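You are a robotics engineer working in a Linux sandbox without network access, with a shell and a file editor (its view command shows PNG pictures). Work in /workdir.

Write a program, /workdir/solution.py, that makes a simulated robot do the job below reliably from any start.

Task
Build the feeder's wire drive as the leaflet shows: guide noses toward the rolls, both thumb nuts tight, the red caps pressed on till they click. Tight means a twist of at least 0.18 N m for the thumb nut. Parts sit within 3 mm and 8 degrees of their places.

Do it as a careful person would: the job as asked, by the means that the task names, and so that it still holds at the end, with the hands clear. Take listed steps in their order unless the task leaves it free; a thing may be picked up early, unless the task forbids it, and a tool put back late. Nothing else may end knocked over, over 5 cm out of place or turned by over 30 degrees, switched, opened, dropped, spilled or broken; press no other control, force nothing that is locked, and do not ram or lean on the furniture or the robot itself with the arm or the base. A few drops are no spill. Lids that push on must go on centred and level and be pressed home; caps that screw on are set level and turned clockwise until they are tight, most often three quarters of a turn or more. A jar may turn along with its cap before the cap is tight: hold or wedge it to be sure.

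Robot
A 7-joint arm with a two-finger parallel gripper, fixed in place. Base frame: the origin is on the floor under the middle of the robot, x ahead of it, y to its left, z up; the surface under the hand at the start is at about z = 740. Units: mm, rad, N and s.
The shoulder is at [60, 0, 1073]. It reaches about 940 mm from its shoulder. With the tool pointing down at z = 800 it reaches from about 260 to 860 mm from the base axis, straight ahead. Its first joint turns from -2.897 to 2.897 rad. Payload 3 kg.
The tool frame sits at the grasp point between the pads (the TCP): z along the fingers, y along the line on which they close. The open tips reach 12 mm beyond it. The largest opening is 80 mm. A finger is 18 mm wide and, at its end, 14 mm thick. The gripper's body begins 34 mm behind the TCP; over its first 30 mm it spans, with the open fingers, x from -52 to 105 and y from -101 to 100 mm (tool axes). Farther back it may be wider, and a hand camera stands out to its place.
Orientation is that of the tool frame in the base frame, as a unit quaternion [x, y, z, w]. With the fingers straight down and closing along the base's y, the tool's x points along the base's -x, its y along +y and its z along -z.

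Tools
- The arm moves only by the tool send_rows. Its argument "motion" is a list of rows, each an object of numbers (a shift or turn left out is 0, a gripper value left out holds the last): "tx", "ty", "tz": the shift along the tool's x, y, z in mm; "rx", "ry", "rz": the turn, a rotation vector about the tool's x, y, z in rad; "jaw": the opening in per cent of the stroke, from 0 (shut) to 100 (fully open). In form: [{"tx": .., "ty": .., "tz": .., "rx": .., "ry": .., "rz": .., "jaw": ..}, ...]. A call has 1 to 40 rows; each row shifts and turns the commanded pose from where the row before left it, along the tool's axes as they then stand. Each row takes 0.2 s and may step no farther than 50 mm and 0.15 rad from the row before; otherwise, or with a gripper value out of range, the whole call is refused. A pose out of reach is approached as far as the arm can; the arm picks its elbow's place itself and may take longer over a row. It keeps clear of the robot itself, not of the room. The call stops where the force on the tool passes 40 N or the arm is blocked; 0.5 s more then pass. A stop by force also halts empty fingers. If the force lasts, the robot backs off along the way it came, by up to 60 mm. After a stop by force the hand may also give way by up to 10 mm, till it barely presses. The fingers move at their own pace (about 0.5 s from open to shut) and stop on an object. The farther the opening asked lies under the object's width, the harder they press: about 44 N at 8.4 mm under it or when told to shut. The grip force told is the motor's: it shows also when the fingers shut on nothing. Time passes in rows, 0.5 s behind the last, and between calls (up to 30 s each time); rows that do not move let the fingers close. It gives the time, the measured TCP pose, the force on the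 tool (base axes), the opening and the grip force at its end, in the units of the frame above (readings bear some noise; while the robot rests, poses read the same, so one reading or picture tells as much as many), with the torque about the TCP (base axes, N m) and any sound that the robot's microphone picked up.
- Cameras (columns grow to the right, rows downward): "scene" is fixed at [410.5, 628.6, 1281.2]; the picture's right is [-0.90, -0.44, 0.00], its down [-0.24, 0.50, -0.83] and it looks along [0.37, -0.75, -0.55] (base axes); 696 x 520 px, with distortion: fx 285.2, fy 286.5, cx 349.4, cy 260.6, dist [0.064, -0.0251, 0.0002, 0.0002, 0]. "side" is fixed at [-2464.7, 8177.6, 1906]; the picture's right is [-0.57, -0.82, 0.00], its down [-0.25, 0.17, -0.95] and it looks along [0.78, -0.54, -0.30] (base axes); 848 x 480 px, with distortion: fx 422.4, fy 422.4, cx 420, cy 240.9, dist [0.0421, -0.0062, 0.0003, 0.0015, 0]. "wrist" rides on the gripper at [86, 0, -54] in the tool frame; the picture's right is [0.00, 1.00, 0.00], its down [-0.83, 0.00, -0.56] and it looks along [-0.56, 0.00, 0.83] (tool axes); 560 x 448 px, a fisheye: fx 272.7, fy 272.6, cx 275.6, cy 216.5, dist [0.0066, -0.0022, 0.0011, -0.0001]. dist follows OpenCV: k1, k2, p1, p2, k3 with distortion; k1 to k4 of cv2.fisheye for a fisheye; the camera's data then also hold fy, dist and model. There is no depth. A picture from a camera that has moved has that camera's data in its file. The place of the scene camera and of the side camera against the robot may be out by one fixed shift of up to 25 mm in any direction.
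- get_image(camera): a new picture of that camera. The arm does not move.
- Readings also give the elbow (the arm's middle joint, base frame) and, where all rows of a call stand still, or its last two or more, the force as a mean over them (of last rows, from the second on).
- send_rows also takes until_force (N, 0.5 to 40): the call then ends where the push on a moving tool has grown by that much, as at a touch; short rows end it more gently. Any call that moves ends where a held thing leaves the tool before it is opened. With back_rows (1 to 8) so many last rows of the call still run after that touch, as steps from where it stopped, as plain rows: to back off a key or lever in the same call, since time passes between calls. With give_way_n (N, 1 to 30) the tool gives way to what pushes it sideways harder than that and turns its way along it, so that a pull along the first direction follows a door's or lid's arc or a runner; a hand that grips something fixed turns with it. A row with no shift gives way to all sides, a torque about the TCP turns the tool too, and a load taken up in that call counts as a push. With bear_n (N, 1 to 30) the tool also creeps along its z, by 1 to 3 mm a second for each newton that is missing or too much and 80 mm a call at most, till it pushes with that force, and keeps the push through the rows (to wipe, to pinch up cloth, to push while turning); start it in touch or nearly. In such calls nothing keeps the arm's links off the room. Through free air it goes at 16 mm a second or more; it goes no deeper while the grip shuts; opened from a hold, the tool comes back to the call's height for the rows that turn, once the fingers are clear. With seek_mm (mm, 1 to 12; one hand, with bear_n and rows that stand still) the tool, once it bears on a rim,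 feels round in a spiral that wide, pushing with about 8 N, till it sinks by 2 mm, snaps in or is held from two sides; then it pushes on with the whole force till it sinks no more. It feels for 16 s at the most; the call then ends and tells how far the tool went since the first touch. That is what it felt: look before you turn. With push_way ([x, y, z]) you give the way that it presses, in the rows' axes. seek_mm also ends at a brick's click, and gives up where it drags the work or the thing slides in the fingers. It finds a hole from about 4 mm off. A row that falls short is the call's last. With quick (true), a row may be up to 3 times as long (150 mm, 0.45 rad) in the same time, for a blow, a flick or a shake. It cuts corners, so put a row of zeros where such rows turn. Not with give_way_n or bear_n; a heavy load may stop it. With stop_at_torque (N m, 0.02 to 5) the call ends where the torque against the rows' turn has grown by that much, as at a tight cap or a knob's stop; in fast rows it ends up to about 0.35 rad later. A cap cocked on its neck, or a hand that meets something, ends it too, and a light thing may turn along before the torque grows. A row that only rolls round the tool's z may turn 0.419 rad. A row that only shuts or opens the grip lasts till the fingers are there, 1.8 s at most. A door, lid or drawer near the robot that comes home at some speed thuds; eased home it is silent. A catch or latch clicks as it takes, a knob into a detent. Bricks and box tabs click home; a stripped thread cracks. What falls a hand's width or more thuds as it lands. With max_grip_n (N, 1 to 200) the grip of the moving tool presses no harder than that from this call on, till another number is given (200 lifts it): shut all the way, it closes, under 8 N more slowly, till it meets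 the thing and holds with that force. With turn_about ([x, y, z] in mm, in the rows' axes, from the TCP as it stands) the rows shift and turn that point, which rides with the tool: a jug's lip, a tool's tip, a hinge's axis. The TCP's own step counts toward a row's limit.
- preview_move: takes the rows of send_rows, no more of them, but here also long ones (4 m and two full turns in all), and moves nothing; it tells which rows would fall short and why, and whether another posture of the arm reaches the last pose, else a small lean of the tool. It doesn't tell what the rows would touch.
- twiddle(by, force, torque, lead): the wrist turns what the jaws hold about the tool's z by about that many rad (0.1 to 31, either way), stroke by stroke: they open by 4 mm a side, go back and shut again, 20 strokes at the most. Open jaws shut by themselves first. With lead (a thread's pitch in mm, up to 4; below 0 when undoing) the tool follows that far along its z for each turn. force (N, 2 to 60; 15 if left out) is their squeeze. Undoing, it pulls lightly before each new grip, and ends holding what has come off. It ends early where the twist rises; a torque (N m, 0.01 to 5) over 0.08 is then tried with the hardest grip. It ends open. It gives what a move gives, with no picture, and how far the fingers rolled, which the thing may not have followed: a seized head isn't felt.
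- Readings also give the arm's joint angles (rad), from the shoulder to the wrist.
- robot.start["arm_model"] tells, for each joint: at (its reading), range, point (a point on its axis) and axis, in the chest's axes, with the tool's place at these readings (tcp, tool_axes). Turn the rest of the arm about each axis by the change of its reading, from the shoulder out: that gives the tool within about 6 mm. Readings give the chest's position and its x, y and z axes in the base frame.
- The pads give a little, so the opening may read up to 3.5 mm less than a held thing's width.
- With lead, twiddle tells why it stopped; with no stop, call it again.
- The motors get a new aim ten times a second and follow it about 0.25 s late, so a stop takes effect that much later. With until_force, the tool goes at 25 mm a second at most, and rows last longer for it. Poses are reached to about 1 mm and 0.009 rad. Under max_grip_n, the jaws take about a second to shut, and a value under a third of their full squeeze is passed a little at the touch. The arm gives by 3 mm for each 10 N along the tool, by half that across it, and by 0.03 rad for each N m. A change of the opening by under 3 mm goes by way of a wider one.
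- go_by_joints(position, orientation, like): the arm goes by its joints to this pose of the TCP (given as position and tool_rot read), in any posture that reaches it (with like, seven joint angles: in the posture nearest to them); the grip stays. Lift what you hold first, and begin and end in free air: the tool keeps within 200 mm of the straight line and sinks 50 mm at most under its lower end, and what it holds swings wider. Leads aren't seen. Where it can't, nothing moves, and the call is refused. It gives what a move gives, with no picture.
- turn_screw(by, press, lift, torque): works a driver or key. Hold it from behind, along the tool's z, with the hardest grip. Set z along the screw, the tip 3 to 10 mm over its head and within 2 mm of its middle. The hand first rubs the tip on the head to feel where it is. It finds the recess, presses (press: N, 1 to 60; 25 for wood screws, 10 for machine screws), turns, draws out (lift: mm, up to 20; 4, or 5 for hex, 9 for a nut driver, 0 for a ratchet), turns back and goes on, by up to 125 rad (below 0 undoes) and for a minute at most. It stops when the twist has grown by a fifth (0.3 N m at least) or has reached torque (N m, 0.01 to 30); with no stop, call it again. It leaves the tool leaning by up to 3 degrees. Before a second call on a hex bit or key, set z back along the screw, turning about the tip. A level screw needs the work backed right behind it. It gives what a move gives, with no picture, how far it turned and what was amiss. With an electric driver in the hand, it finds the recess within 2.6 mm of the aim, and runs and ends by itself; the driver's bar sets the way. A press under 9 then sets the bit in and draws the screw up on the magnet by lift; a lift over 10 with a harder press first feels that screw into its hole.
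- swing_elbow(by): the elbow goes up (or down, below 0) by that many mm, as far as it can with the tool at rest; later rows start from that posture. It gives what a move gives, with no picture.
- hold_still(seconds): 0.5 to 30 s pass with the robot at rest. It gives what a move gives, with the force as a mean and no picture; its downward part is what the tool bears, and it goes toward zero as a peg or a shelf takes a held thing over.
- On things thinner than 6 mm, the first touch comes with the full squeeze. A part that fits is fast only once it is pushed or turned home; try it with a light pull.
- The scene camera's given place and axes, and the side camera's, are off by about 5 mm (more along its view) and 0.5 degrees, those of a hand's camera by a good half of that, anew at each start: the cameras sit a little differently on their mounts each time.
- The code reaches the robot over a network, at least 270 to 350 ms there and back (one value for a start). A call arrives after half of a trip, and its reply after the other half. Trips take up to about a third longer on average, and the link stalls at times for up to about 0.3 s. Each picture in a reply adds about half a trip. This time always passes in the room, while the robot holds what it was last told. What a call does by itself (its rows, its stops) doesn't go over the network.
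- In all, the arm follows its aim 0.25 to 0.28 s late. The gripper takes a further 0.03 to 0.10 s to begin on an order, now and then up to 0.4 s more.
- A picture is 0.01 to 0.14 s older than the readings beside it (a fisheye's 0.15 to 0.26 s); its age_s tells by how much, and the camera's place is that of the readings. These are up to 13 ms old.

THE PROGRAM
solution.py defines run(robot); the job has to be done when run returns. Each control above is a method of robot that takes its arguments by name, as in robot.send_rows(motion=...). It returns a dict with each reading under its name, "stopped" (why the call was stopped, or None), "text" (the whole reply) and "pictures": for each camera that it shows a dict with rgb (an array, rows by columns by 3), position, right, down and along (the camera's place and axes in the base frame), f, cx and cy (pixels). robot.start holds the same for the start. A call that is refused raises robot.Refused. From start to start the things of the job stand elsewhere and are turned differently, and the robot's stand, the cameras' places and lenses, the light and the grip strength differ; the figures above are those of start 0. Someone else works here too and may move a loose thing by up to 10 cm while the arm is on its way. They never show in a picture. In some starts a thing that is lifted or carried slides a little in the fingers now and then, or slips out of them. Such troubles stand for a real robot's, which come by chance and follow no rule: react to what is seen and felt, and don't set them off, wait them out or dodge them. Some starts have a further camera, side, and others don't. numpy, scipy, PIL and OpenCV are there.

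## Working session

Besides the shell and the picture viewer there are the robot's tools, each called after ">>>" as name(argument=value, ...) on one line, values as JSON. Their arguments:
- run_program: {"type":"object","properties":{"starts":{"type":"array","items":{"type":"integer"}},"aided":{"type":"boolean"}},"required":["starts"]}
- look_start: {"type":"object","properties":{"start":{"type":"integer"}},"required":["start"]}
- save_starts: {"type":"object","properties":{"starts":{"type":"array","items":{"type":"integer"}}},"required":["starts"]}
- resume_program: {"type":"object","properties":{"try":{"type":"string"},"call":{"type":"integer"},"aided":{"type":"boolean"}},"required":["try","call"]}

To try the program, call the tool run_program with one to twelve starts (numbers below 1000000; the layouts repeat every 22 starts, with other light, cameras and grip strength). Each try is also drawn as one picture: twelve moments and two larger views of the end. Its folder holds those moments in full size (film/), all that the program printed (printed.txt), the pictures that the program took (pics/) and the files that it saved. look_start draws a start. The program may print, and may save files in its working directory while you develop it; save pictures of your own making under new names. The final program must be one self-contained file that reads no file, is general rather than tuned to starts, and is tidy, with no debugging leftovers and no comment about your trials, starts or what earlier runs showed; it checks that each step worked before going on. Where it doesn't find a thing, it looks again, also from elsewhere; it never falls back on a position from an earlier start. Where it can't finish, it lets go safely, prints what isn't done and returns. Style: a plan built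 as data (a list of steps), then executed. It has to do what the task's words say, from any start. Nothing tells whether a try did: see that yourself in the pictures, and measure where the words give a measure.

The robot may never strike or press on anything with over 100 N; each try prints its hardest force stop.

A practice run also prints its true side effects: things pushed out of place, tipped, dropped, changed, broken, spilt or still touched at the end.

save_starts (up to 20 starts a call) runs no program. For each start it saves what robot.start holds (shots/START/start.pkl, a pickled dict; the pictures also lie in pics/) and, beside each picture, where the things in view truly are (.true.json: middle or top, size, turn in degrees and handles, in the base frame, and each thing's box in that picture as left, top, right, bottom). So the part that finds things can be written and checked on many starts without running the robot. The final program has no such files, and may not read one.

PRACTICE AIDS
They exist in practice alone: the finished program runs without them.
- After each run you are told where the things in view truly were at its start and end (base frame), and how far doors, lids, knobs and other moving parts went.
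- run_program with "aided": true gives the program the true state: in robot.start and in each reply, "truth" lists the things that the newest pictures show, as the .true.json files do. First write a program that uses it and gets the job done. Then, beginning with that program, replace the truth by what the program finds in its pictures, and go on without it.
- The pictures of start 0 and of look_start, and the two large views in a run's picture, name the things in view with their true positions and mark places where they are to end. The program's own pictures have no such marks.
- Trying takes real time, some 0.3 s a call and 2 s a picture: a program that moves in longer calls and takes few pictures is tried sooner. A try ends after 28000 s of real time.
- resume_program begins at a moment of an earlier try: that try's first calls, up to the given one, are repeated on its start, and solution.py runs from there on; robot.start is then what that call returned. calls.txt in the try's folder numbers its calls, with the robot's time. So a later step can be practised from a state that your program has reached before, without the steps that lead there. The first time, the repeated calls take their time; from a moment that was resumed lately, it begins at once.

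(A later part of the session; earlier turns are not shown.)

>>> run_program(starts=[121,122,123,124,125,126,127,128,129,130,131])

```text
start 121: the program ran to its end; ended at 1082 s after 383 calls; force stops 0; side effects: none; picture: runs/032_start121/film.png
truly, at the start (base frame, mm): roll hub middle [743.0, 12.0, 750.0], turned 127.0 degrees; drive roll middle [581.0, 266.0, 747.0], turned -126.0 degrees; end guide middle [751.0, -420.0, 753.0], turned -60.0 degrees; pressure arm middle [512.0, -259.0, 754.0], turned 176.0 degrees; roll hub middle [562.0, 8.0, 750.0], turned -22.0 degrees; drive roll middle [730.0, 183.0, 747.0], turned -54.0 degrees; end guide middle [762.0, -117.0, 753.0], turned -108.0 degrees; pressure arm middle [533.0, -101.0, 754.0], turned -170.0 degrees; twin guide middle [659.0, -286.0, 753.0], turned 52.0 degrees; thumb nut middle [806.0, -65.0, 752.0], turned 104.0 degrees; keeper cap middle [711.0, -290.0, 749.0], turned -9.0 degrees; thumb nut middle [423.0, 51.0, 752.0], turned -80.0 degrees; keeper cap middle [442.0, -122.0, 749.0], turned 16.0 degrees
truly, at the end (base frame, mm): drive roll middle [620.0, 35.0, 819.0], turned -155.0 degrees; end guide middle [640.0, 72.0, 815.0], turned -90.0 degrees; pressure arm middle [668.0, -37.0, 816.0], turned -90.0 degrees; roll hub middle [620.0, 36.0, 816.0], turned -90.0 degrees; drive roll middle [620.0, -37.0, 819.0], turned -70.0 degrees; end guide middle [640.0, -71.0, 815.0], turned 90.0 degrees; pressure arm middle [668.0, 36.0, 816.0], turned -90.0 degrees; twin guide middle [641.0, 0.0, 815.0], turned 90.0 degrees; thumb nut middle [619.0, -36.0, 838.0], turned 94.0 degrees; keeper cap middle [685.0, 56.0, 840.0], turned 21.0 degrees; thumb nut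 middle [619.0, 36.0, 838.0], turned -103.0 degrees; keeper cap middle [685.0, -56.0, 840.0], turned 30.0 degrees; leaflet middle [942.0, 19.0, 873.0], turned -90.0 degrees
[383] Done: all parts are seated, both thumb nuts are tight and both caps have clicked.

start 122: the program ran to its end; ended at 1154 s after 415 calls; force stops 0; side effects: none; picture: runs/032_start122/film.png
truly, at the start (base frame, mm): roll hub middle [502.0, 297.0, 750.0], turned -41.0 degrees; drive roll middle [695.0, 409.0, 747.0], turned -106.0 degrees; end guide middle [565.0, 74.0, 753.0], turned -109.0 degrees; pressure arm middle [709.0, -305.0, 754.0], turned -16.0 degrees; roll hub middle [496.0, 191.0, 750.0], turned 42.0 degrees; drive roll middle [417.0, 238.0, 747.0], turned -171.0 degrees; end guide middle [672.0, -108.0, 753.0], turned 163.0 degrees; pressure arm middle [755.0, -74.0, 754.0], turned -74.0 degrees; twin guide middle [557.0, -41.0, 753.0], turned -80.0 degrees; thumb nut middle [787.0, 260.0, 752.0], turned -162.0 degrees; keeper cap middle [622.0, -103.0, 749.0], turned -85.0 degrees; thumb nut middle [785.0, 99.0, 752.0], turned -20.0 degrees; keeper cap middle [786.0, -144.0, 749.0], turned 123.0 degrees
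truly, at the end (base frame, mm): drive roll middle [619.0, 65.0, 819.0], turned -121.0 degrees; end guide middle [641.0, 29.0, 815.0], turned 90.0 degrees; pressure arm middle [668.0, 137.0, 816.0], turned -90.0 degrees; drive roll middle [621.0, 136.0, 819.0], turned 173.0 degrees; end guide middle [640.0, 171.0, 815.0], turned -90.0 degrees; pressure arm middle [668.0, 64.0, 816.0], turned -89.0 degrees; twin guide middle [641.0, 99.0, 815.0], turned 90.0 degrees; thumb nut middle [620.0, 64.0, 838.0], turned -172.0 degrees; keeper cap middle [685.0, 44.0, 841.0], turned -116.0 degrees; thumb nut middle [619.0, 136.0, 838.0], turned -54.0 degrees; keeper cap middle [685.0, 156.0, 840.0], turned 152.0 degrees; leaflet middle [927.0, 22.0, 873.0], turned -90.0 degrees
[103] the fingers missed the roll hub
[415] Done: all parts are seated, both thumb nuts are tight and both caps have clicked.

start 123: the program ran to its end; ended at 1042 s after 350 calls; force stops 0; side effects: none; picture: runs/032_start123/film.png
truly, at the start (base frame, mm): roll hub middle [831.0, 366.0, 750.0], turned 110.0 degrees; drive roll middle [762.0, 276.0, 747.0], turned 101.0 degrees; end guide middle [786.0, -178.0, 753.0], turned 9.0 degrees; pressure arm middle [552.0, -36.0, 754.0], turned 129.0 degrees; roll hub middle [523.0, 362.0, 750.0], turned 51.0 degrees; drive roll middle [642.0, 265.0, 747.0], turned 155.0 degrees; end guide middle [862.0, -167.0, 753.0], turned 82.0 degrees; pressure arm middle [658.0, -197.0, 754.0], turned -44.0 degrees; twin guide middle [433.0, -189.0, 753.0], turned -79.0 degrees; thumb nut middle [809.0, 135.0, 752.0], turned 56.0 degrees; keeper cap middle [634.0, -389.0, 749.0], turned 68.0 degrees; thumb nut middle [753.0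, 161.0, 752.0], turned 43.0 degrees; keeper cap middle [433.0, -23.0, 749.0], turned -154.0 degrees
truly, at the end (base frame, mm): roll hub middle [620.0, 36.0, 816.0], turned 90.0 degrees; drive roll middle [620.0, -35.0, 819.0], turned 87.0 degrees; end guide middle [640.0, -71.0, 815.0], turned 90.0 degrees; pressure arm middle [668.0, 36.0, 816.0], turned -89.0 degrees; roll hub middle [620.0, -36.0, 816.0], turned 0.0 degrees; drive roll middle [620.0, 36.0, 819.0], turned 140.0 degrees; end guide middle [641.0, 72.0, 815.0], turned -90.0 degrees; pressure arm middle [668.0, -37.0, 816.0], turned -90.0 degrees; twin guide middle [641.0, 0.0, 815.0], turned 90.0 degrees; thumb nut middle [619.0, -36.0, 838.0], turned 37.0 degrees; keeper cap middle [685.0, 56.0, 841.0], turned 113.0 degrees; thumb nut middle [619.0, 36.0, 838.0], turned 21.0 degrees; keeper cap middle [685.0, -56.0, 840.0], turned -155.0 degrees; leaflet middle [953.0, 90.0, 873.0], turned -93.0 degrees
[350] Done: all parts are seated, both thumb nuts are tight and both caps have clicked.

start 124: the program ran to its end; ended at 1554 s after 551 calls; force stops 0; side effects: none; picture: runs/032_start124/film.png
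truly, at the start (base frame, mm): roll hub middle [409.0, -271.0, 750.0], turned -84.0 degrees; drive roll middle [683.0, -354.0, 747.0], turned -159.0 degrees; end guide middle [548.0, -508.0, 753.0], turned -56.0 degrees; pressure arm middle [224.0, -546.0, 754.0], turned 172.0 degrees; roll hub middle [647.0, -446.0, 750.0], turned 34.0 degrees; drive roll middle [693.0, -217.0, 747.0], turned 176.0 degrees; end guide middle [249.0, -768.0, 753.0], turned -17.0 degrees; pressure arm middle [265.0, -354.0, 754.0], turned -136.0 degrees; twin guide middle [388.0, -599.0, 753.0], turned -70.0 degrees; thumb nut middle [560.0, -277.0, 752.0], turned -177.0 degrees; keeper cap middle [448.0, -620.0, 749.0], turned 20.0 degrees; thumb nut middle [756.0, -391.0, 752.0], turned -116.0 degrees; keeper cap middle [355.0, -441.0, 749.0], turned -44.0 degrees
truly, at the end (base frame, mm): drive roll middle [413.0, -464.0, 819.0], turned -174.0 degrees; end guide middle [503.0, -402.0, 815.0], turned -135.0 degrees; pressure arm middle [446.0, -498.0, 816.0], turned -135.0 degrees; drive roll middle [465.0, -413.0, 819.0], turned 161.0 degrees; end guide middle [402.0, -504.0, 815.0], turned 45.0 degrees; pressure arm middle [498.0, -447.0, 816.0], turned -135.0 degrees; twin guide middle [453.0, -453.0, 815.0], turned 45.0 degrees; thumb nut middle [413.0, -464.0, 838.0], turned 114.0 degrees; keeper cap middle [445.0, -524.0, 840.0], turned -85.0 degrees; thumb nut middle [464.0, -413.0, 838.0], turned -154.0 degrees; keeper cap middle [524.0, -445.0, 841.0], turned -14.0 degrees; leaflet middle [599.0, -727.0, 873.0], turned -140.0 degrees
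[188] row 11: the held thing left the tool
[296] the end guide did not go in
[398] row 13: the held thing left the tool
[551] Done: all parts are seated, both thumb nuts are tight and both caps have clicked.

start 125: the program ran to its end; ended at 1494 s after 545 calls; force stops 1, the hardest at 40 N; side effects: none; picture: runs/032_start125/film.png
truly, at the start (base frame, mm): roll hub middle [269.0, 837.0, 750.0], turned 10.0 degrees; drive roll middle [423.0, 676.0, 747.0], turned 169.0 degrees; end guide middle [317.0, 459.0, 753.0], turned -31.0 degrees; pressure arm middle [630.0, 365.0, 754.0], turned -1.0 degrees; roll hub middle [280.0, 757.0, 750.0], turned -156.0 degrees; drive roll middle [183.0, 565.0, 747.0], turned -70.0 degrees; end guide middle [507.0, 412.0, 753.0], turned -152.0 degrees; pressure arm middle [658.0, 479.0, 754.0], turned -30.0 degrees; twin guide middle [578.0, 434.0, 753.0], turned -16.0 degrees; thumb nut middle [160.0, 792.0, 752.0], turned -81.0 degrees; keeper cap middle [536.0, 514.0, 749.0], turned 146.0 degrees; thumb nut middle [370.0, 815.0, 752.0], turned -58.0 degrees; keeper cap middle [322.0, 552.0, 749.0], turned -64.0 degrees
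truly, at the end (base frame, mm): drive roll middle [342.0, 606.0, 819.0], turned 170.0 degrees; end guide middle [332.0, 645.0, 815.0], turned -45.0 degrees; pressure arm middle [376.0, 639.0, 816.0], turned -44.0 degrees; drive roll middle [394.0, 554.0, 819.0], turned -85.0 degrees; end guide middle [433.0, 544.0, 815.0], turned 135.0 degrees; pressure arm middle [427.0, 589.0, 816.0], turned -45.0 degrees; twin guide middle [382.0, 595.0, 815.0], turned 135.0 degrees; thumb nut middle [342.0, 605.0, 838.0], turned -130.0 degrees; keeper cap middle [374.0, 665.0, 840.0], turned 41.0 degrees; thumb nut middle [393.0, 554.0, 838.0], turned -83.0 degrees; keeper cap middle [453.0, 586.0, 840.0], turned -48.0 degrees; leaflet middle [568.0, 840.0, 873.0], turned -50.0 degrees
[48] row 15: the force on the tool passed its limit at 40 N (the readings are from after the stop)
[420] row 13: the held thing left the tool
[545] Done: all parts are seated, both thumb nuts are tight and both caps have clicked.

start 126: the program ran to its end; ended at 1663 s after 619 calls; force stops 0; side effects: none; picture: runs/032_start126/film.png
truly, at the start (base frame, mm): roll hub middle [610.0, 15.0, 750.0], turned -8.0 degrees; drive roll middle [867.0, 131.0, 747.0], turned -168.0 degrees; end guide middle [872.0, 8.0, 753.0], turned -22.0 degrees; pressure arm middle [781.0, -177.0, 754.0], turned 73.0 degrees; roll hub middle [518.0, 165.0, 750.0], turned 15.0 degrees; drive roll middle [665.0, 345.0, 747.0], turned -159.0 degrees; end guide middle [492.0, -139.0, 753.0], turned 107.0 degrees; pressure arm middle [799.0, -281.0, 754.0], turned 112.0 degrees; twin guide middle [568.0, -233.0, 753.0], turned -10.0 degrees; thumb nut middle [736.0, 347.0, 752.0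], turned 124.0 degrees; keeper cap middle [683.0, -320.0, 749.0], turned -12.0 degrees; thumb nut middle [909.0, 215.0, 752.0], turned -36.0 degrees; keeper cap middle [889.0, -62.0, 749.0], turned 130.0 degrees
truly, at the end (base frame, mm): drive roll middle [720.0, 86.0, 819.0], turned -168.0 degrees; end guide middle [741.0, -20.0, 815.0], turned 90.0 degrees; pressure arm middle [768.0, 86.0, 816.0], turned -90.0 degrees; drive roll middle [721.0, 14.0, 819.0], turned 172.0 degrees; end guide middle [741.0, 121.0, 815.0], turned -90.0 degrees; pressure arm middle [768.0, 13.0, 816.0], turned -90.0 degrees; twin guide middle [740.0, 50.0, 815.0], turned 90.0 degrees; thumb nut middle [720.0, 14.0, 838.0], turned 72.0 degrees; keeper cap middle [785.0, 106.0, 840.0], turned 35.0 degrees; thumb nut middle [719.0, 86.0, 838.0], turned -11.0 degrees; keeper cap middle [785.0, -6.0, 841.0], turned -169.0 degrees; leaflet middle [1051.0, -8.0, 873.0], turned -91.0 degrees
[285] the fingers missed the end guide
[322] row 16: the held thing left the tool
[447] row 11: the held thing left the tool
[520] row 15: the held thing left the tool
[619] Done: all parts are seated, both thumb nuts are tight and both caps have clicked.

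start 127: the program ran to its end; ended at 1247 s after 424 calls; force stops 0; side effects: none; picture: runs/032_start127/film.png
truly, at the start (base frame, mm): roll hub middle [284.0, 788.0, 750.0], turned 63.0 degrees; drive roll middle [468.0, 637.0, 747.0], turned 129.0 degrees; end guide middle [616.0, 325.0, 753.0], turned -112.0 degrees; pressure arm middle [432.0, 328.0, 754.0], turned 124.0 degrees; roll hub middle [204.0, 525.0, 750.0], turned 59.0 degrees; drive roll middle [365.0, 501.0, 747.0], turned 173.0 degrees; end guide middle [653.0, 434.0, 753.0], turned -112.0 degrees; pressure arm middle [390.0, 252.0, 754.0], turned -60.0 degrees; twin guide middle [605.0, 537.0, 753.0], turned 40.0 degrees; thumb nut middle [386.0, 431.0, 752.0], turned -104.0 degrees; keeper cap middle [594.0, 374.0, 749.0], turned -87.0 degrees; thumb nut middle [218.0, 709.0, 752.0], turned -178.0 degrees; keeper cap middle [279.0, 409.0, 749.0], turned -163.0 degrees
truly, at the end (base frame, mm): drive roll middle [378.0, 570.0, 819.0], turned 110.0 degrees; end guide middle [468.0, 508.0, 815.0], turned 135.0 degrees; pressure arm middle [463.0, 552.0, 816.0], turned -45.0 degrees; drive roll middle [429.0, 519.0, 819.0], turned 169.0 degrees; end guide middle [367.0, 610.0, 815.0], turned -45.0 degrees; pressure arm middle [412.0, 603.0, 816.0], turned -45.0 degrees; twin guide middle [418.0, 559.0, 815.0], turned 136.0 degrees; thumb nut middle [428.0, 519.0, 838.0], turned -94.0 degrees; keeper cap middle [410.0, 630.0, 841.0], turned -58.0 degrees; thumb nut middle [377.0, 570.0, 838.0], turned 143.0 degrees; keeper cap middle [489.0, 551.0, 840.0], turned -165.0 degrees; leaflet middle [688.0, 689.0, 873.0], turned -49.0 degrees
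[71] the drive roll has slipped
[424] Done: all parts are seated, both thumb nuts are tight and both caps have clicked.

start 128: the program ran to its end; ended at 1329 s after 478 calls; force stops 0; side effects: none; picture: runs/032_start128/film.png
truly, at the start (base frame, mm): roll hub middle [474.0, -68.0, 750.0], turned -81.0 degrees; drive roll middle [777.0, -201.0, 747.0], turned -159.0 degrees; end guide middle [762.0, -96.0, 753.0], turned -93.0 degrees; pressure arm middle [414.0, -398.0, 754.0], turned 153.0 degrees; roll hub middle [381.0, -29.0, 750.0], turned 37.0 degrees; drive roll middle [546.0, -165.0, 747.0], turned 103.0 degrees; end guide middle [650.0, -418.0, 753.0], turned -59.0 degrees; pressure arm middle [721.0, -518.0, 754.0], turned -59.0 degrees; twin guide middle [546.0, -250.0, 753.0], turned -67.0 degrees; thumb nut middle [904.0, 90.0, 752.0], turned -118.0 degrees; thumb nut middle [746.0, 44.0, 752.0], turned -13.0 degrees; keeper cap middle [667.0, -341.0, 749.0], turned -116.0 degrees
truly, at the end (base frame, mm): roll hub middle [620.0, -236.0, 816.0], turned -90.0 degrees; drive roll middle [620.0, -237.0, 819.0], turned 19.0 degrees; end guide middle [641.0, -129.0, 815.0], turned -89.0 degrees; pressure arm middle [668.0, -235.0, 816.0], turned -91.0 degrees; roll hub middle [620.0, -164.0, 816.0], turned -2.0 degrees; drive roll middle [620.0, -164.0, 819.0], turned 120.0 degrees; end guide middle [640.0, -271.0, 815.0], turned 90.0 degrees; pressure arm middle [668.0, -164.0, 816.0], turned -91.0 degrees; twin guide middle [641.0, -200.0, 815.0], turned -90.0 degrees; thumb nut middle [620.0, -164.0, 838.0], turned 174.0 degrees; keeper cap middle [685.0, -144.0, 840.0], turned 160.0 degrees; thumb nut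 middle [620.0, -236.0, 838.0], turned -51.0 degrees; keeper cap middle [685.0, -256.0, 840.0], turned -79.0 degrees; leaflet middle [958.0, -180.0, 873.0], turned -88.0 degrees
[189] row 8: the held thing left the tool
[478] Done: all parts are seated, both thumb nuts are tight and both caps have clicked.

start 129: the program ran to its end; ended at 1044 s after 349 calls; force stops 0; side effects: none; picture: runs/032_start129/film.png
truly, at the start (base frame, mm): roll hub middle [430.0, 627.0, 750.0], turned 31.0 degrees; drive roll middle [229.0, 667.0, 747.0], turned 6.0 degrees; end guide middle [471.0, 308.0, 753.0], turned -103.0 degrees; pressure arm middle [554.0, 154.0, 754.0], turned 67.0 degrees; roll hub middle [410.0, 435.0, 750.0], turned -49.0 degrees; drive roll middle [338.0, 694.0, 747.0], turned 94.0 degrees; end guide middle [746.0, 291.0, 753.0], turned 113.0 degrees; pressure arm middle [760.0, 128.0, 754.0], turned 143.0 degrees; twin guide middle [670.0, 365.0, 753.0], turned 29.0 degrees; thumb nut middle [547.0, 594.0, 752.0], turned -132.0 degrees; keeper cap middle [379.0, 375.0, 749.0], turned 73.0 degrees; thumb nut middle [310.0, 405.0, 752.0], turned 121.0 degrees; keeper cap middle [512.0, 375.0, 749.0], turned 117.0 degrees
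truly, at the end (base frame, mm): drive roll middle [484.0, 465.0, 819.0], turned -22.0 degrees; end guide middle [574.0, 402.0, 815.0], turned 135.0 degrees; pressure arm middle [569.0, 446.0, 816.0], turned -45.0 degrees; drive roll middle [535.0, 412.0, 819.0], turned 80.0 degrees; end guide middle [474.0, 503.0, 815.0], turned -45.0 degrees; pressure arm middle [517.0, 498.0, 816.0], turned -45.0 degrees; twin guide middle [524.0, 452.0, 815.0], turned 135.0 degrees; thumb nut middle [534.0, 413.0, 838.0], turned -138.0 degrees; keeper cap middle [595.0, 445.0, 840.0], turned 72.0 degrees; thumb nut middle [483.0, 464.0, 838.0], turned 85.0 degrees; keeper cap middle [515.0, 524.0, 840.0], turned 134.0 degrees; leaflet middle [745.0, 621.0, 873.0], turned -47.0 degrees
[349] Done: all parts are seated, both thumb nuts are tight and both caps have clicked.

start 130: the program ran to its end; ended at 1229 s after 449 calls; force stops 0; side effects: none; picture: runs/032_start130/film.png
truly, at the start (base frame, mm): roll hub middle [661.0, 250.0, 750.0], turned 158.0 degrees; drive roll middle [602.0, 342.0, 747.0], turned 61.0 degrees; end guide middle [740.0, 104.0, 753.0], turned 34.0 degrees; pressure arm middle [630.0, -220.0, 754.0], turned -94.0 degrees; roll hub middle [392.0, 166.0, 750.0], turned -39.0 degrees; drive roll middle [526.0, -72.0, 747.0], turned 156.0 degrees; end guide middle [548.0, -10.0, 753.0], turned 169.0 degrees; pressure arm middle [680.0, -363.0, 754.0], turned 158.0 degrees; twin guide middle [676.0, -151.0, 753.0], turned -168.0 degrees; thumb nut middle [910.0, 165.0, 752.0], turned 47.0 degrees; keeper cap middle [762.0, -99.0, 749.0], turned 74.0 degrees; thumb nut middle [546.0, 49.0, 752.0], turned 49.0 degrees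; keeper cap middle [768.0, -8.0, 749.0], turned 2.0 degrees
truly, at the end (base frame, mm): drive roll middle [621.0, 35.0, 819.0], turned 31.0 degrees; end guide middle [640.0, 71.0, 815.0], turned -91.0 degrees; pressure arm middle [668.0, 35.0, 816.0], turned -90.0 degrees; drive roll middle [620.0, -35.0, 819.0], turned 171.0 degrees; end guide middle [640.0, -72.0, 815.0], turned 90.0 degrees; pressure arm middle [668.0, -36.0, 816.0], turned -90.0 degrees; twin guide middle [641.0, 0.0, 815.0], turned -90.0 degrees; thumb nut middle [619.0, 36.0, 838.0], turned 6.0 degrees; keeper cap middle [685.0, 56.0, 840.0], turned 118.0 degrees; thumb nut middle [619.0, -36.0, 838.0], turned 9.0 degrees; keeper cap middle [685.0, -56.0, 840.0], turned 33.0 degrees; leaflet middle [909.0, -98.0, 873.0], turned -93.0 degrees
[109] the fingers missed the twin guide
[449] Done: all parts are seated, both thumb nuts are tight and both caps have clicked.

start 131: the program ran to its end; ended at 1313 s after 460 calls; force stops 0; side effects: none; picture: runs/032_start131/film.png
truly, at the start (base frame, mm): roll hub middle [360.0, -391.0, 750.0], turned -10.0 degrees; drive roll middle [485.0, -274.0, 747.0], turned -156.0 degrees; end guide middle [310.0, -433.0, 753.0], turned 167.0 degrees; pressure arm middle [585.0, -471.0, 754.0], turned 176.0 degrees; roll hub middle [673.0, -391.0, 750.0], turned -9.0 degrees; drive roll middle [425.0, -314.0, 747.0], turned 122.0 degrees; end guide middle [329.0, -522.0, 753.0], turned -172.0 degrees; pressure arm middle [101.0, -515.0, 754.0], turned -52.0 degrees; twin guide middle [151.0, -569.0, 753.0], turned 14.0 degrees; thumb nut middle [597.0, -174.0, 752.0], turned -90.0 degrees; keeper cap middle [221.0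, -417.0, 749.0], turned 82.0 degrees; thumb nut middle [707.0, -184.0, 752.0], turned -49.0 degrees; keeper cap middle [358.0, -581.0, 749.0], turned -31.0 degrees
truly, at the end (base frame, mm): roll hub middle [499.0, -378.0, 816.0], turned 45.0 degrees; drive roll middle [499.0, -378.0, 819.0], turned 173.0 degrees; end guide middle [437.0, -468.0, 815.0], turned 45.0 degrees; pressure arm middle [533.0, -411.0, 816.0], turned -134.0 degrees; drive roll middle [449.0, -429.0, 819.0], turned 122.0 degrees; end guide middle [539.0, -367.0, 815.0], turned -135.0 degrees; pressure arm middle [481.0, -462.0, 816.0], turned -134.0 degrees; twin guide middle [488.0, -418.0, 815.0], turned 45.0 degrees; thumb nut middle [499.0, -377.0, 838.0], turned -145.0 degrees; keeper cap middle [480.0, -489.0, 840.0], turned 112.0 degrees; thumb nut middle [448.0, -428.0, 838.0], turned -106.0 degrees; keeper cap middle [559.0, -409.0, 840.0], turned 44.0 degrees; leaflet middle [662.0, -671.0, 873.0], turned -134.0 degrees
[47] the fingers missed the roll hub
[460] Done: all parts are seated, both thumb nuts are tight and both caps have clicked.
```

```bash
cd /workdir && cat final.sh && ./final.sh && wc -l solution.py && sed -n 1,420p solution.py
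```

```text
#!/bin/bash
cd /workdir; cat src/[a-y]_*.py | grep -v "^ *print('" > solution.py; python3 -m py_compile solution.py; awk 'length>100{print FILENAME":"NR": long"}' solution.py; python3 -m pyflakes solution.py 2>/dev/null; wc -l solution.py; md5sum solution.py
1771 solution.py
f55cfe5ddaac31f3e6741ee66e33e383  solution.py
1771 solution.py
"""Builds the feeder's wire drive: hubs, rolls, thumb nuts, guides, pressure arms, caps.

Every thing is a set of boxes and cones. The same models serve to find the things in the wrist
camera's pictures and to keep the hand clear of them. Units: mm, rad, N. Poses are 4 x 4 matrices.
"""
import contextlib
import copy
import functools
import itertools
import re
from collections import namedtuple

import cv2
import numpy as np
from numpy.linalg import inv, norm
from scipy.spatial.transform import Rotation

DEG = np.pi / 180
X, Y, Z = np.eye(3)


# ---------------------------------------------------------------------------------- geometry

def pose(position=(0, 0, 0), turn=(0, 0, 0)):
    frame = np.eye(4)
    frame[:3, :3] = cv2.Rodrigues(np.array(turn, float))[0]
    frame[:3, 3] = position
    return frame


def spin(turn):
    return pose(turn=turn)


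def apply(frame, points):
    return np.asarray(points, float) @ frame[:3, :3].T + frame[:3, 3]


def rotvec(frame):
    return Rotation.from_matrix(frame[:3, :3]).as_rotvec()


def moved(frame, shift=(0, 0, 0), turn=(0, 0, 0), about=None):
    """The frame turned about a point (its origin by default) and shifted, in the outer axes."""
    about = frame[:3, 3] if about is None else about
    return pose(about + shift, turn) @ pose(-about) @ frame


def apart(first, second):
    """Distance and angle between two poses."""
    return norm(first[:3, 3] - second[:3, 3]), norm(rotvec(inv(first) @ second))


def unit(vectors):
    return vectors / (norm(vectors, axis=-1, keepdims=True) + 1e-12)


def wrap(angle, period=2 * np.pi):
    return (angle + period / 2) % period - period / 2


def bearing(vector):
    return np.arctan2(vector[1], vector[0])


def heading(angle):
    return np.array([np.cos(angle), np.sin(angle), 0.0])


def swing(source, target):
    """The smallest rotation vector that takes one direction to another."""
    axis = np.cross(source, target)
    angle = np.arctan2(norm(axis), np.dot(source, target))
    return angle * unit(axis if norm(axis) > 1e-9 else np.cross(source, np.roll(source, 1)))


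def outline(corners, gap=2.0):
    """Points with their directions, as rows of six, along a closed polygon."""
    corners = np.array(corners, float)
    return np.vstack([segment(a, b, gap) for a, b in zip(corners, np.roll(corners, -1, 0))])


def segment(start, end, gap=2.0):
    count = int(np.clip(round(norm(end - start) / gap), 1, 50))
    share = (np.arange(count)[:, None] + 0.5) / count
    return np.hstack([start + share * (end - start), np.tile(unit(end - start), (count, 1))])


def circle(centre, radius, gap=2.0):
    angles = np.linspace(0, 2 * np.pi, max(8, int(2 * np.pi * radius / gap)), endpoint=False)
    outward = np.stack([np.cos(angles), np.sin(angles), 0 * angles], 1)
    return np.hstack([np.array(centre) + radius * outward, np.cross(Z, outward)])


def rectangle(xs, ys, z):
    return outline([(xs[0], ys[0], z), (xs[1], ys[0], z), (xs[1], ys[1], z), (xs[0], ys[1], z)])


def carried(frame, edges):
    return np.hstack([apply(frame, edges[:, :3]), edges[:, 3:] @ frame[:3, :3].T])


def slab(starts, rays, low, high):
    """Where rays enter and leave the space between two parallel planes."""
    rays = np.where(abs(rays) < 1e-9, 1e-9, rays)
    first, second = (low - starts) / rays, (high - starts) / rays
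    return np.minimum(first, second), np.maximum(first, second)


def crosses(points, eye, low, high):
    """Which lines of sight pass through a box."""
    enter, leave = slab(points, eye - points, low, high)
    return np.maximum(enter.max(-1), 0) < np.minimum(leave.min(-1), 1)


def outside(excess):
    """Signed distance from a solid, given how far a point lies beyond each pair of its faces."""
    return norm(np.maximum(excess, 0), axis=-1) + np.minimum(excess.max(-1), 0)


class Box:
    def __init__(self, xs, ys, zs):
        self.low, self.high = np.sort(np.array([xs, ys, zs], float)).T
        uprights = [segment(np.array([x, y, zs[0]]), np.array([x, y, zs[1]]))
                    for x in xs for y in ys]
        self.creases = np.vstack([rectangle(xs, ys, z) for z in zs] + uprights)
        self.hull = np.vstack([self.creases[::2, :3], list(itertools.product(xs, ys, zs))])

    def edges(self, eye):
        return self.creases

    def distance(self, points):
        return outside(np.maximum(self.low - points, points - self.high))

    def blocks(self, points, eye, skin):
        return crosses(points, eye, self.low - skin, self.high + skin)


class Cone:
    """A cylinder or a cut cone."""

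    def __init__(self, foot, length, radius, end_radius=None, axis=Z):
        self.frame = pose(foot, swing(Z, axis))
        self.back = inv(self.frame)
        self.length, self.radius = length, radius
        self.end_radius = radius if end_radius is None else end_radius
        self.slope = (self.end_radius - radius) / length
        rims = [circle((0, 0, 0), radius), circle((0, 0, length), self.end_radius)]
        sides = [self.side(angle) for angle in np.arange(0, 2 * np.pi, min(1.57, 6 / radius))]
        self.creases = carried(self.frame, np.vstack(rims))
        self.hull = np.vstack([self.creases] + sides)[::2, :3]

    def side(self, angle):
        out = heading(angle)
        line = segment(self.radius * out, self.end_radius * out + self.length * Z)
        return carried(self.frame, line)

    def edges(self, eye):
        eye = apply(self.back, eye)
        cosine = (self.radius + self.slope * eye[2]) / (norm(eye[:2]) + 1e-9)
        if abs(cosine) >= 1:
            return self.creases
        sides = [self.side(bearing(eye) + way * np.arccos(cosine)) for way in (-1, 1)]
        return np.vstack([self.creases] + sides)

    def distance(self, points):
        local = apply(self.back, points)
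        height = local[..., 2]
        radius = self.radius + self.slope * np.clip(height, 0, self.length)
        return outside(np.stack([norm(local[..., :2], axis=-1) - radius,
                                 np.maximum(-height, height - self.length)], -1))

    def blocks(self, points, eye, skin):
        starts = apply(self.back, points)
        rays = apply(self.back, eye) - starts
        enter, leave = slab(starts[:, 2], rays[:, 2], -skin, self.length + skin)
        enter, leave = np.maximum(enter, 0), np.minimum(leave, 1)
        radius, growth = self.radius + skin + self.slope * starts[:, 2], self.slope * rays[:, 2]
        nearest = ((radius * growth - (starts * rays)[:, :2].sum(1))
                   / ((rays * rays)[:, :2].sum(1) - growth ** 2 + 1e-9))
        shares = np.array([enter, leave, np.clip(nearest, enter, leave)])
        off_axis = norm(starts[:, :2] + shares[..., None] * rays[:, :2], axis=-1)
        return (enter < leave) & (off_axis < radius + growth * shares).any(0)


class Shape:
    """Solids with clear edges, further lines drawn on them, and solids that only take up room."""

    def __init__(self, solids, marks=(), bulk=()):
        self.drawn, self.marks, self.solids = list(solids), list(marks), list(solids) + list(bulk)
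        self.hull = np.vstack([solid.hull for solid in self.solids])
        self.low, self.high = self.hull.min(0), self.hull.max(0)
        self.middle = (self.low + self.high) / 2
        self.radius = norm(self.hull - self.middle, axis=1).max()

    def edges(self, eye):
        edges = np.vstack([solid.edges(eye) for solid in self.drawn] + self.marks)
        return edges[~self.blocks(edges[:, :3], eye, -0.15)]

    def distance(self, points):
        return np.min([solid.distance(points) for solid in self.solids], 0)

    def blocks(self, points, eye, skin):
        hit = crosses(points, eye, self.low - 1 - skin, self.high + 1 + skin)
        if hit.any():
            hit[hit] = np.any([solid.blocks(points[hit], eye, skin) for solid in self.solids], 0)
        return hit


class Body:
    """A shape at a pose."""

    def __init__(self, shape, frame, kind=None):
        self.shape, self.frame, self.kind = shape, frame, kind

    @property
    def middle(self):
        return apply(self.frame, self.shape.middle)

    @property
    def pivot(self):
        return apply(self.frame, self.shape.middle * Z)

    @property
    def hull(self):
        return apply(self.frame, self.shape.hull)

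    def at(self, frame):
        return Body(self.shape, frame, self.kind)

    def distance(self, points):
        return self.shape.distance(apply(inv(self.frame), points))

    def blocks(self, points, eye, skin=1.0):
        back = inv(self.frame)
        return self.shape.blocks(apply(back, points), apply(back, eye), skin)

    def gap(self, other, enough):
        """The distance between two bodies, or `enough` where it is greater than that."""
        if norm(self.middle - other.middle) > self.shape.radius + other.shape.radius + enough:
            return enough
        for first, second in ((self, other), (other, self)):
            points = apply(inv(first.frame) @ second.frame, second.shape.hull)
            extent = first.shape.high - first.shape.middle + max(enough, 0)
            points = points[(abs(points - first.shape.middle) < extent).all(1)]
            if len(points):
                enough = min(enough, first.shape.distance(points).min())
        return enough


# ------------------------------------------------------------------------------------ models

# The feeder's frame: origin on top of the plate in its middle, x away from the label, z up.
PLATE_HEIGHT = 62
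TIP = 12.0
SHAFT_X, SHAFT_Y = -27.0, 36.0
WIRE_X, POCKET_Y = -6.5, 81.0
PIN_X, SHORT_PIN_Y, TALL_PIN_Y = 38.0, 16.0, 56.0


def feeder_shape():
    solids = []
    marks = [rectangle((-62, 62), (-111, 111), 0), rectangle((-60.9, -49.5), (-50, 50), 0.3)]
    bulk = [Box((-62, 62), (-111, 111), (-8, 0)), Box((-53, 40), (-60, 60), (-50, -8)),
            Cone((20, -40, -34), 82, 22.3, axis=X)]
    for side in (-1, 1):
        y = side * SHAFT_Y
        solids += [Cone((SHAFT_X, y, 0), 3.5, 13),
                   Box((SHAFT_X - 4.9, SHAFT_X + 4.9), (y - 4.9, y + 4.9), (4, 19))]
        bulk += [Cone((SHAFT_X, y, 19), 14.5, 3),
                 Box((-58, 58), (side * 100, side * 106), (-62, -8)),
                 Box((-58, 58), (side * 100, side * 132), (-62, -58))]
        bulk += [Cone((x, side * 120, -58), 5, 7) for x in (-40, 40)]
        for y, height in ((side * SHORT_PIN_Y, 21), (side * TALL_PIN_Y, 37)):
            solids += [Cone((PIN_X, y, 0), height - 2, 3.9),
                       Cone((PIN_X, y, height - 2), 2, 3.9, 2.2)]
    for y, half in ((-POCKET_Y, 11.5), (0, 7.5), (POCKET_Y, 11.5)):
        for way in (-1, 1):
            bulk += [Box((WIRE_X + way * 7.6, WIRE_X + way * 11.6), (y - half, y + half), (0, 7)),
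                     Box((WIRE_X - 7.5, WIRE_X + 7.5),
                         (y + way * half, y + way * (half + 4)), (0, 7))]
    return Shape(solids, marks, bulk)


def nose(root, length):
    return Cone((root, 0, 17), length, 4.2, 1.5, axis=np.sign(root) * X)


@functools.lru_cache(None)
def gripper_shape(width):
    """The gripper's body and fingers, in the tool's frame."""
    solids = [Box((-17.5, 17.5), (-101, 101), (-38, -34)),
              Box((-19.7, 19.7), (-101, 101), (-50, -37)),
              Box((-25, 25), (-103, 101), (-75, -50)), Box((-31, 31), (-104, 101), (-126, -75))]
    for side in (-1, 1):
        inner = side * width / 2
        solids += [Box((-9, 9), (inner, inner + side * 14), (-8, 12)),
                   Box((-10, 10), (inner + side * 2, inner + side * 20), (-20, -8)),
                   Box((-10.5, 10.5), (inner + side * 2, inner + side * 26), (-34, -20))]
    return Shape(solids)


@functools.lru_cache(None)
def hand_shape(width):
    """The gripper with its plug, its camera and the wrist."""
    return Shape(gripper_shape(width).solids + [
        Box((-52, -19), (-17, 17), (-92, -44.5)), Box((24, 80), (-7, 7), (-100, -62)),
        Box((88, 100), (-13, 13), (-57, -48)), Box((76, 110), (-13, 13), (-84, -56)),
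        Cone((0, 0, -330), 230, 55, 45)])


FEEDER = feeder_shape()
LEAFLET_LEAN = 30 * DEG
LEAFLET = Shape([], [outline([(0, -210, 6), (0, 210, 6), (0, 210, 306), (0, -210, 306)])],
                [Box((0, 30), (-210, 210), (0, 306))])

# The point to hold, the line on which the fingers close, the width there, by how much the
# fingers may come in turned, and by how much higher they may take hold.
Grip = namedtuple("Grip", "point axis width play rise")
# Heights over a part's seat: where it is clear of it, how low it is led, and under which it
# has gone in. Then where fingertips press on it, how far apart, and with which forces in turn.
Fitting = namedtuple("Fitting", "clear lowest entered top straddle presses", defaults=[0, (8,)])
# `likeness` is what a part's edges usually score, and `turns` leave it looking the same.
# It is fitted by its `grips`; the `spare_grips` only serve to bring it into the open.
# `telltale` is the place of a hole or rivet that tells its two ends apart, and `noses` are
# points within its brass noses.
Kind = namedtuple("Kind", "name shape paint likeness turns fitting grips spare_grips "
                          "telltale noses", defaults=[[], None, []])


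def turns(count):
    return tuple(np.arange(count) * 2 * np.pi / count)


def round_grips(height, width, rise):
    return [Grip(height * Z, heading(angle), width, 0.14, rise) for angle in turns(24)[:12]]


HUB = Kind(
    "roll hub",
    Shape([Cone((0, 0, 0), 5.7, 17), Cone((0, 0, 5.7), 14.1, 10.7)],
          [rectangle((-5.3, 5.3), (-5.3, 5.3), z) for z in (0, 19.8)]),
    "brass", 0.65, turns(4),
    Fitting(38, -3, 8, 20 * Z, 10), round_grips(13.5, 22, 7), round_grips(4, 34, 2))
ROLL = Kind(
    "drive roll",
    Shape([Cone((0, 0, 0), 14, 19.8)],
          [circle((0, 0, 0), 11.5)] + [circle((0, 0, 14), r) for r in (11.5, 14.8, 18.2)]),
    "green", 0.75, turns(24),
    Fitting(32, -3, 8, 14 * Z, 26), round_grips(8.5, 40, 6))
NUT = Kind(
    "thumb nut",
    Shape([Cone((0, 0, 0), 4, 14), Cone((0, 0, 11), 12.5, 13)],
          [circle((0, 0, 0), 3.5)], [Cone((0, 0, 4), 7, 8)]),
    "dark", 0.65, turns(24),
    Fitting(18, 3, 7.5, 24 * Z), round_grips(15, 27, 9), telltale=(0, 0, 0))
CAP = Kind(
    "keeper cap",
    Shape([Cone((0, 0, 0), 16, 8.8), Cone((0, 0, 16), 1.6, 8.8, 7.2)], [circle((0, 0, 0), 4)]),
    "red", 0.55, turns(24),
    Fitting(17, 0, 5, 18 * Z, presses=(16, 22, 28)), round_grips(9.5, 18, 8), telltale=(0, 0, 0))
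TWIN_GUIDE = Kind(
    "twin guide",
    Shape([Box((-6.8, 6.8), (-6.8, 6.8), (0, 25.7)), nose(7, 14), nose(-7, 14)]),
    "light", 0.5, turns(2),
    Fitting(16, -3, 4, 26 * Z), [Grip(17 * Z, Y, 14, 0.7, 9)], [Grip(17 * Z, X, 42, 0.15, 3.5)],
    noses=[(side * x, 0, 17) for side in (-1, 1) for x in range(11, 19)])
END_GUIDE = Kind(
    "end guide",
    Shape([Box((-10.7, 10.7), (-6.8, 6.8), (0, 25.7)), nose(11, 18)]),
    "blue", 0.55, turns(1),
    Fitting(16, -3, 4, 26 * Z), [Grip(17 * Z, Y, 14, 0.7, 9)],
    [Grip(17 * Z + 9 * X, X, 40, 0.2, 3.5)], noses=[(x, 0, 17) for x in range(15, 26)])
ARM = Kind(
    "pressure arm",
    Shape([Box((-9, 9), (-29, 29), (0, 28)), Cone((-29, 0, 9.5), 13, 15),
           Cone((-29, 0, 24), 4, 9), Box((-29, -9), (-9, 9), (24, 28)),
           Cone((-29, 0, 28), 1.2, 3.9)],
          [circle((0, y, z), 4.7) for y in (-20, 20) for z in (0, 28)],
          [Box((-36, -9), (-9, 9), (0, 8.5))]),
    "light", 0.6, turns(1),
    Fitting(45, 13, 17, 28 * Z - 3 * X), [Grip(23 * Z, Y, 58, 0.15, 5)],
    [Grip(17 * Z - 17.5 * X, X, 53, 0.25, 6)]
    + [Grip(20 * Z + side * 26 * Y, X, 18, 0.3, 8) for side in (-1, 1)]
    + [Grip(17 * Z - 29 * X, heading(yaw * DEG), 30, 0.2, 6) for yaw in (70, 90, 110)],
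    telltale=(-29, 0, 29))
KINDS = [ROLL, HUB, CAP, END_GUIDE, ARM, TWIN_GUIDE, NUT]

# ------------------------------------------------------------------------------------ vision

class View:
    """One picture with its camera's model and the hand that stands in it."""

    def __init__(self, picture, tool=None, width=80):
        self.rgb = np.ascontiguousarray(picture["rgb"]).astype(np.float32)
        axes = np.array([picture["right"], picture["down"], picture["along"]], float).T
        self.told = pose(picture["position"], Rotation.from_matrix(axes).as_rotvec())
        self.frame, self.tool, self.width = self.told, tool, width
        self.focal = np.array([picture["f"], picture.get("fy", picture["f"])], float)
        self.centre = np.array([picture["cx"], picture["cy"]], float)
        self.lens = np.array(picture.get("dist", np.zeros(5)), float)
        self.fisheye = picture.get("model") == "fisheye"
        self.tone = cv2.GaussianBlur((self.rgb + 12) ** 0.6 * 9, (0, 0), 0.6)
        across, down = (cv2.Scharr(self.tone, -1, dx, 1 - dx) / 32 for dx in (1, 0))
        power = (across ** 2 + down ** 2).mean(-1) + 16
        self.grain = np.dstack([(across ** 2 - down ** 2).mean(-1) / power,
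                                (2 * across * down).mean(-1) / power])

    @property
    def eye(self):
        return self.frame[:3, 3]

    def softened(self, pixels):
        """The view with its edges spread out, for a coarse search."""
        view = copy.copy(self)
        view.grain = cv2.GaussianBlur(self.grain, (0, 0), pixels)
        return view

    def project(self, points):
        local = (points - self.eye) @ self.frame[:3, :3]
```

```bash
cd /workdir && ls runs | tail -15 && sed -n 40,56p runs/032_start125/calls.txt | cut -c1-400; cat tmp/rng.sh
```

```text
031_start117
031_start118
031_start119
031_start120
032_start121
032_start122
032_start123
032_start124
032_start125
032_start126
032_start127
032_start128
032_start129
032_start130
032_start131
40 76.1 s go_by_joints
41 76.4 s get_image
42 99.4 s send_rows
43 99.7 s get_image
44 103.1 s send_rows
45 104.1 s send_rows
46 105.1 s send_rows
47 106.7 s send_rows
48 111.4 s send_rows
49 113.0 s send_rows
50 114.6 s send_rows
51 117.8 s go_by_joints
52 119.3 s send_rows
53 119.6 s get_image
54 123.3 s go_by_joints
55 123.6 s get_image
56 126.0 s go_by_joints
awk -v a=$2 -v b=$3 '{n=substr($1,2)+0; if(n>=a&&n<=b)print}' /workdir/runs/$1/dbg.txt | grep -v "stray\|twiddle" | cut -c1-110; echo
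```

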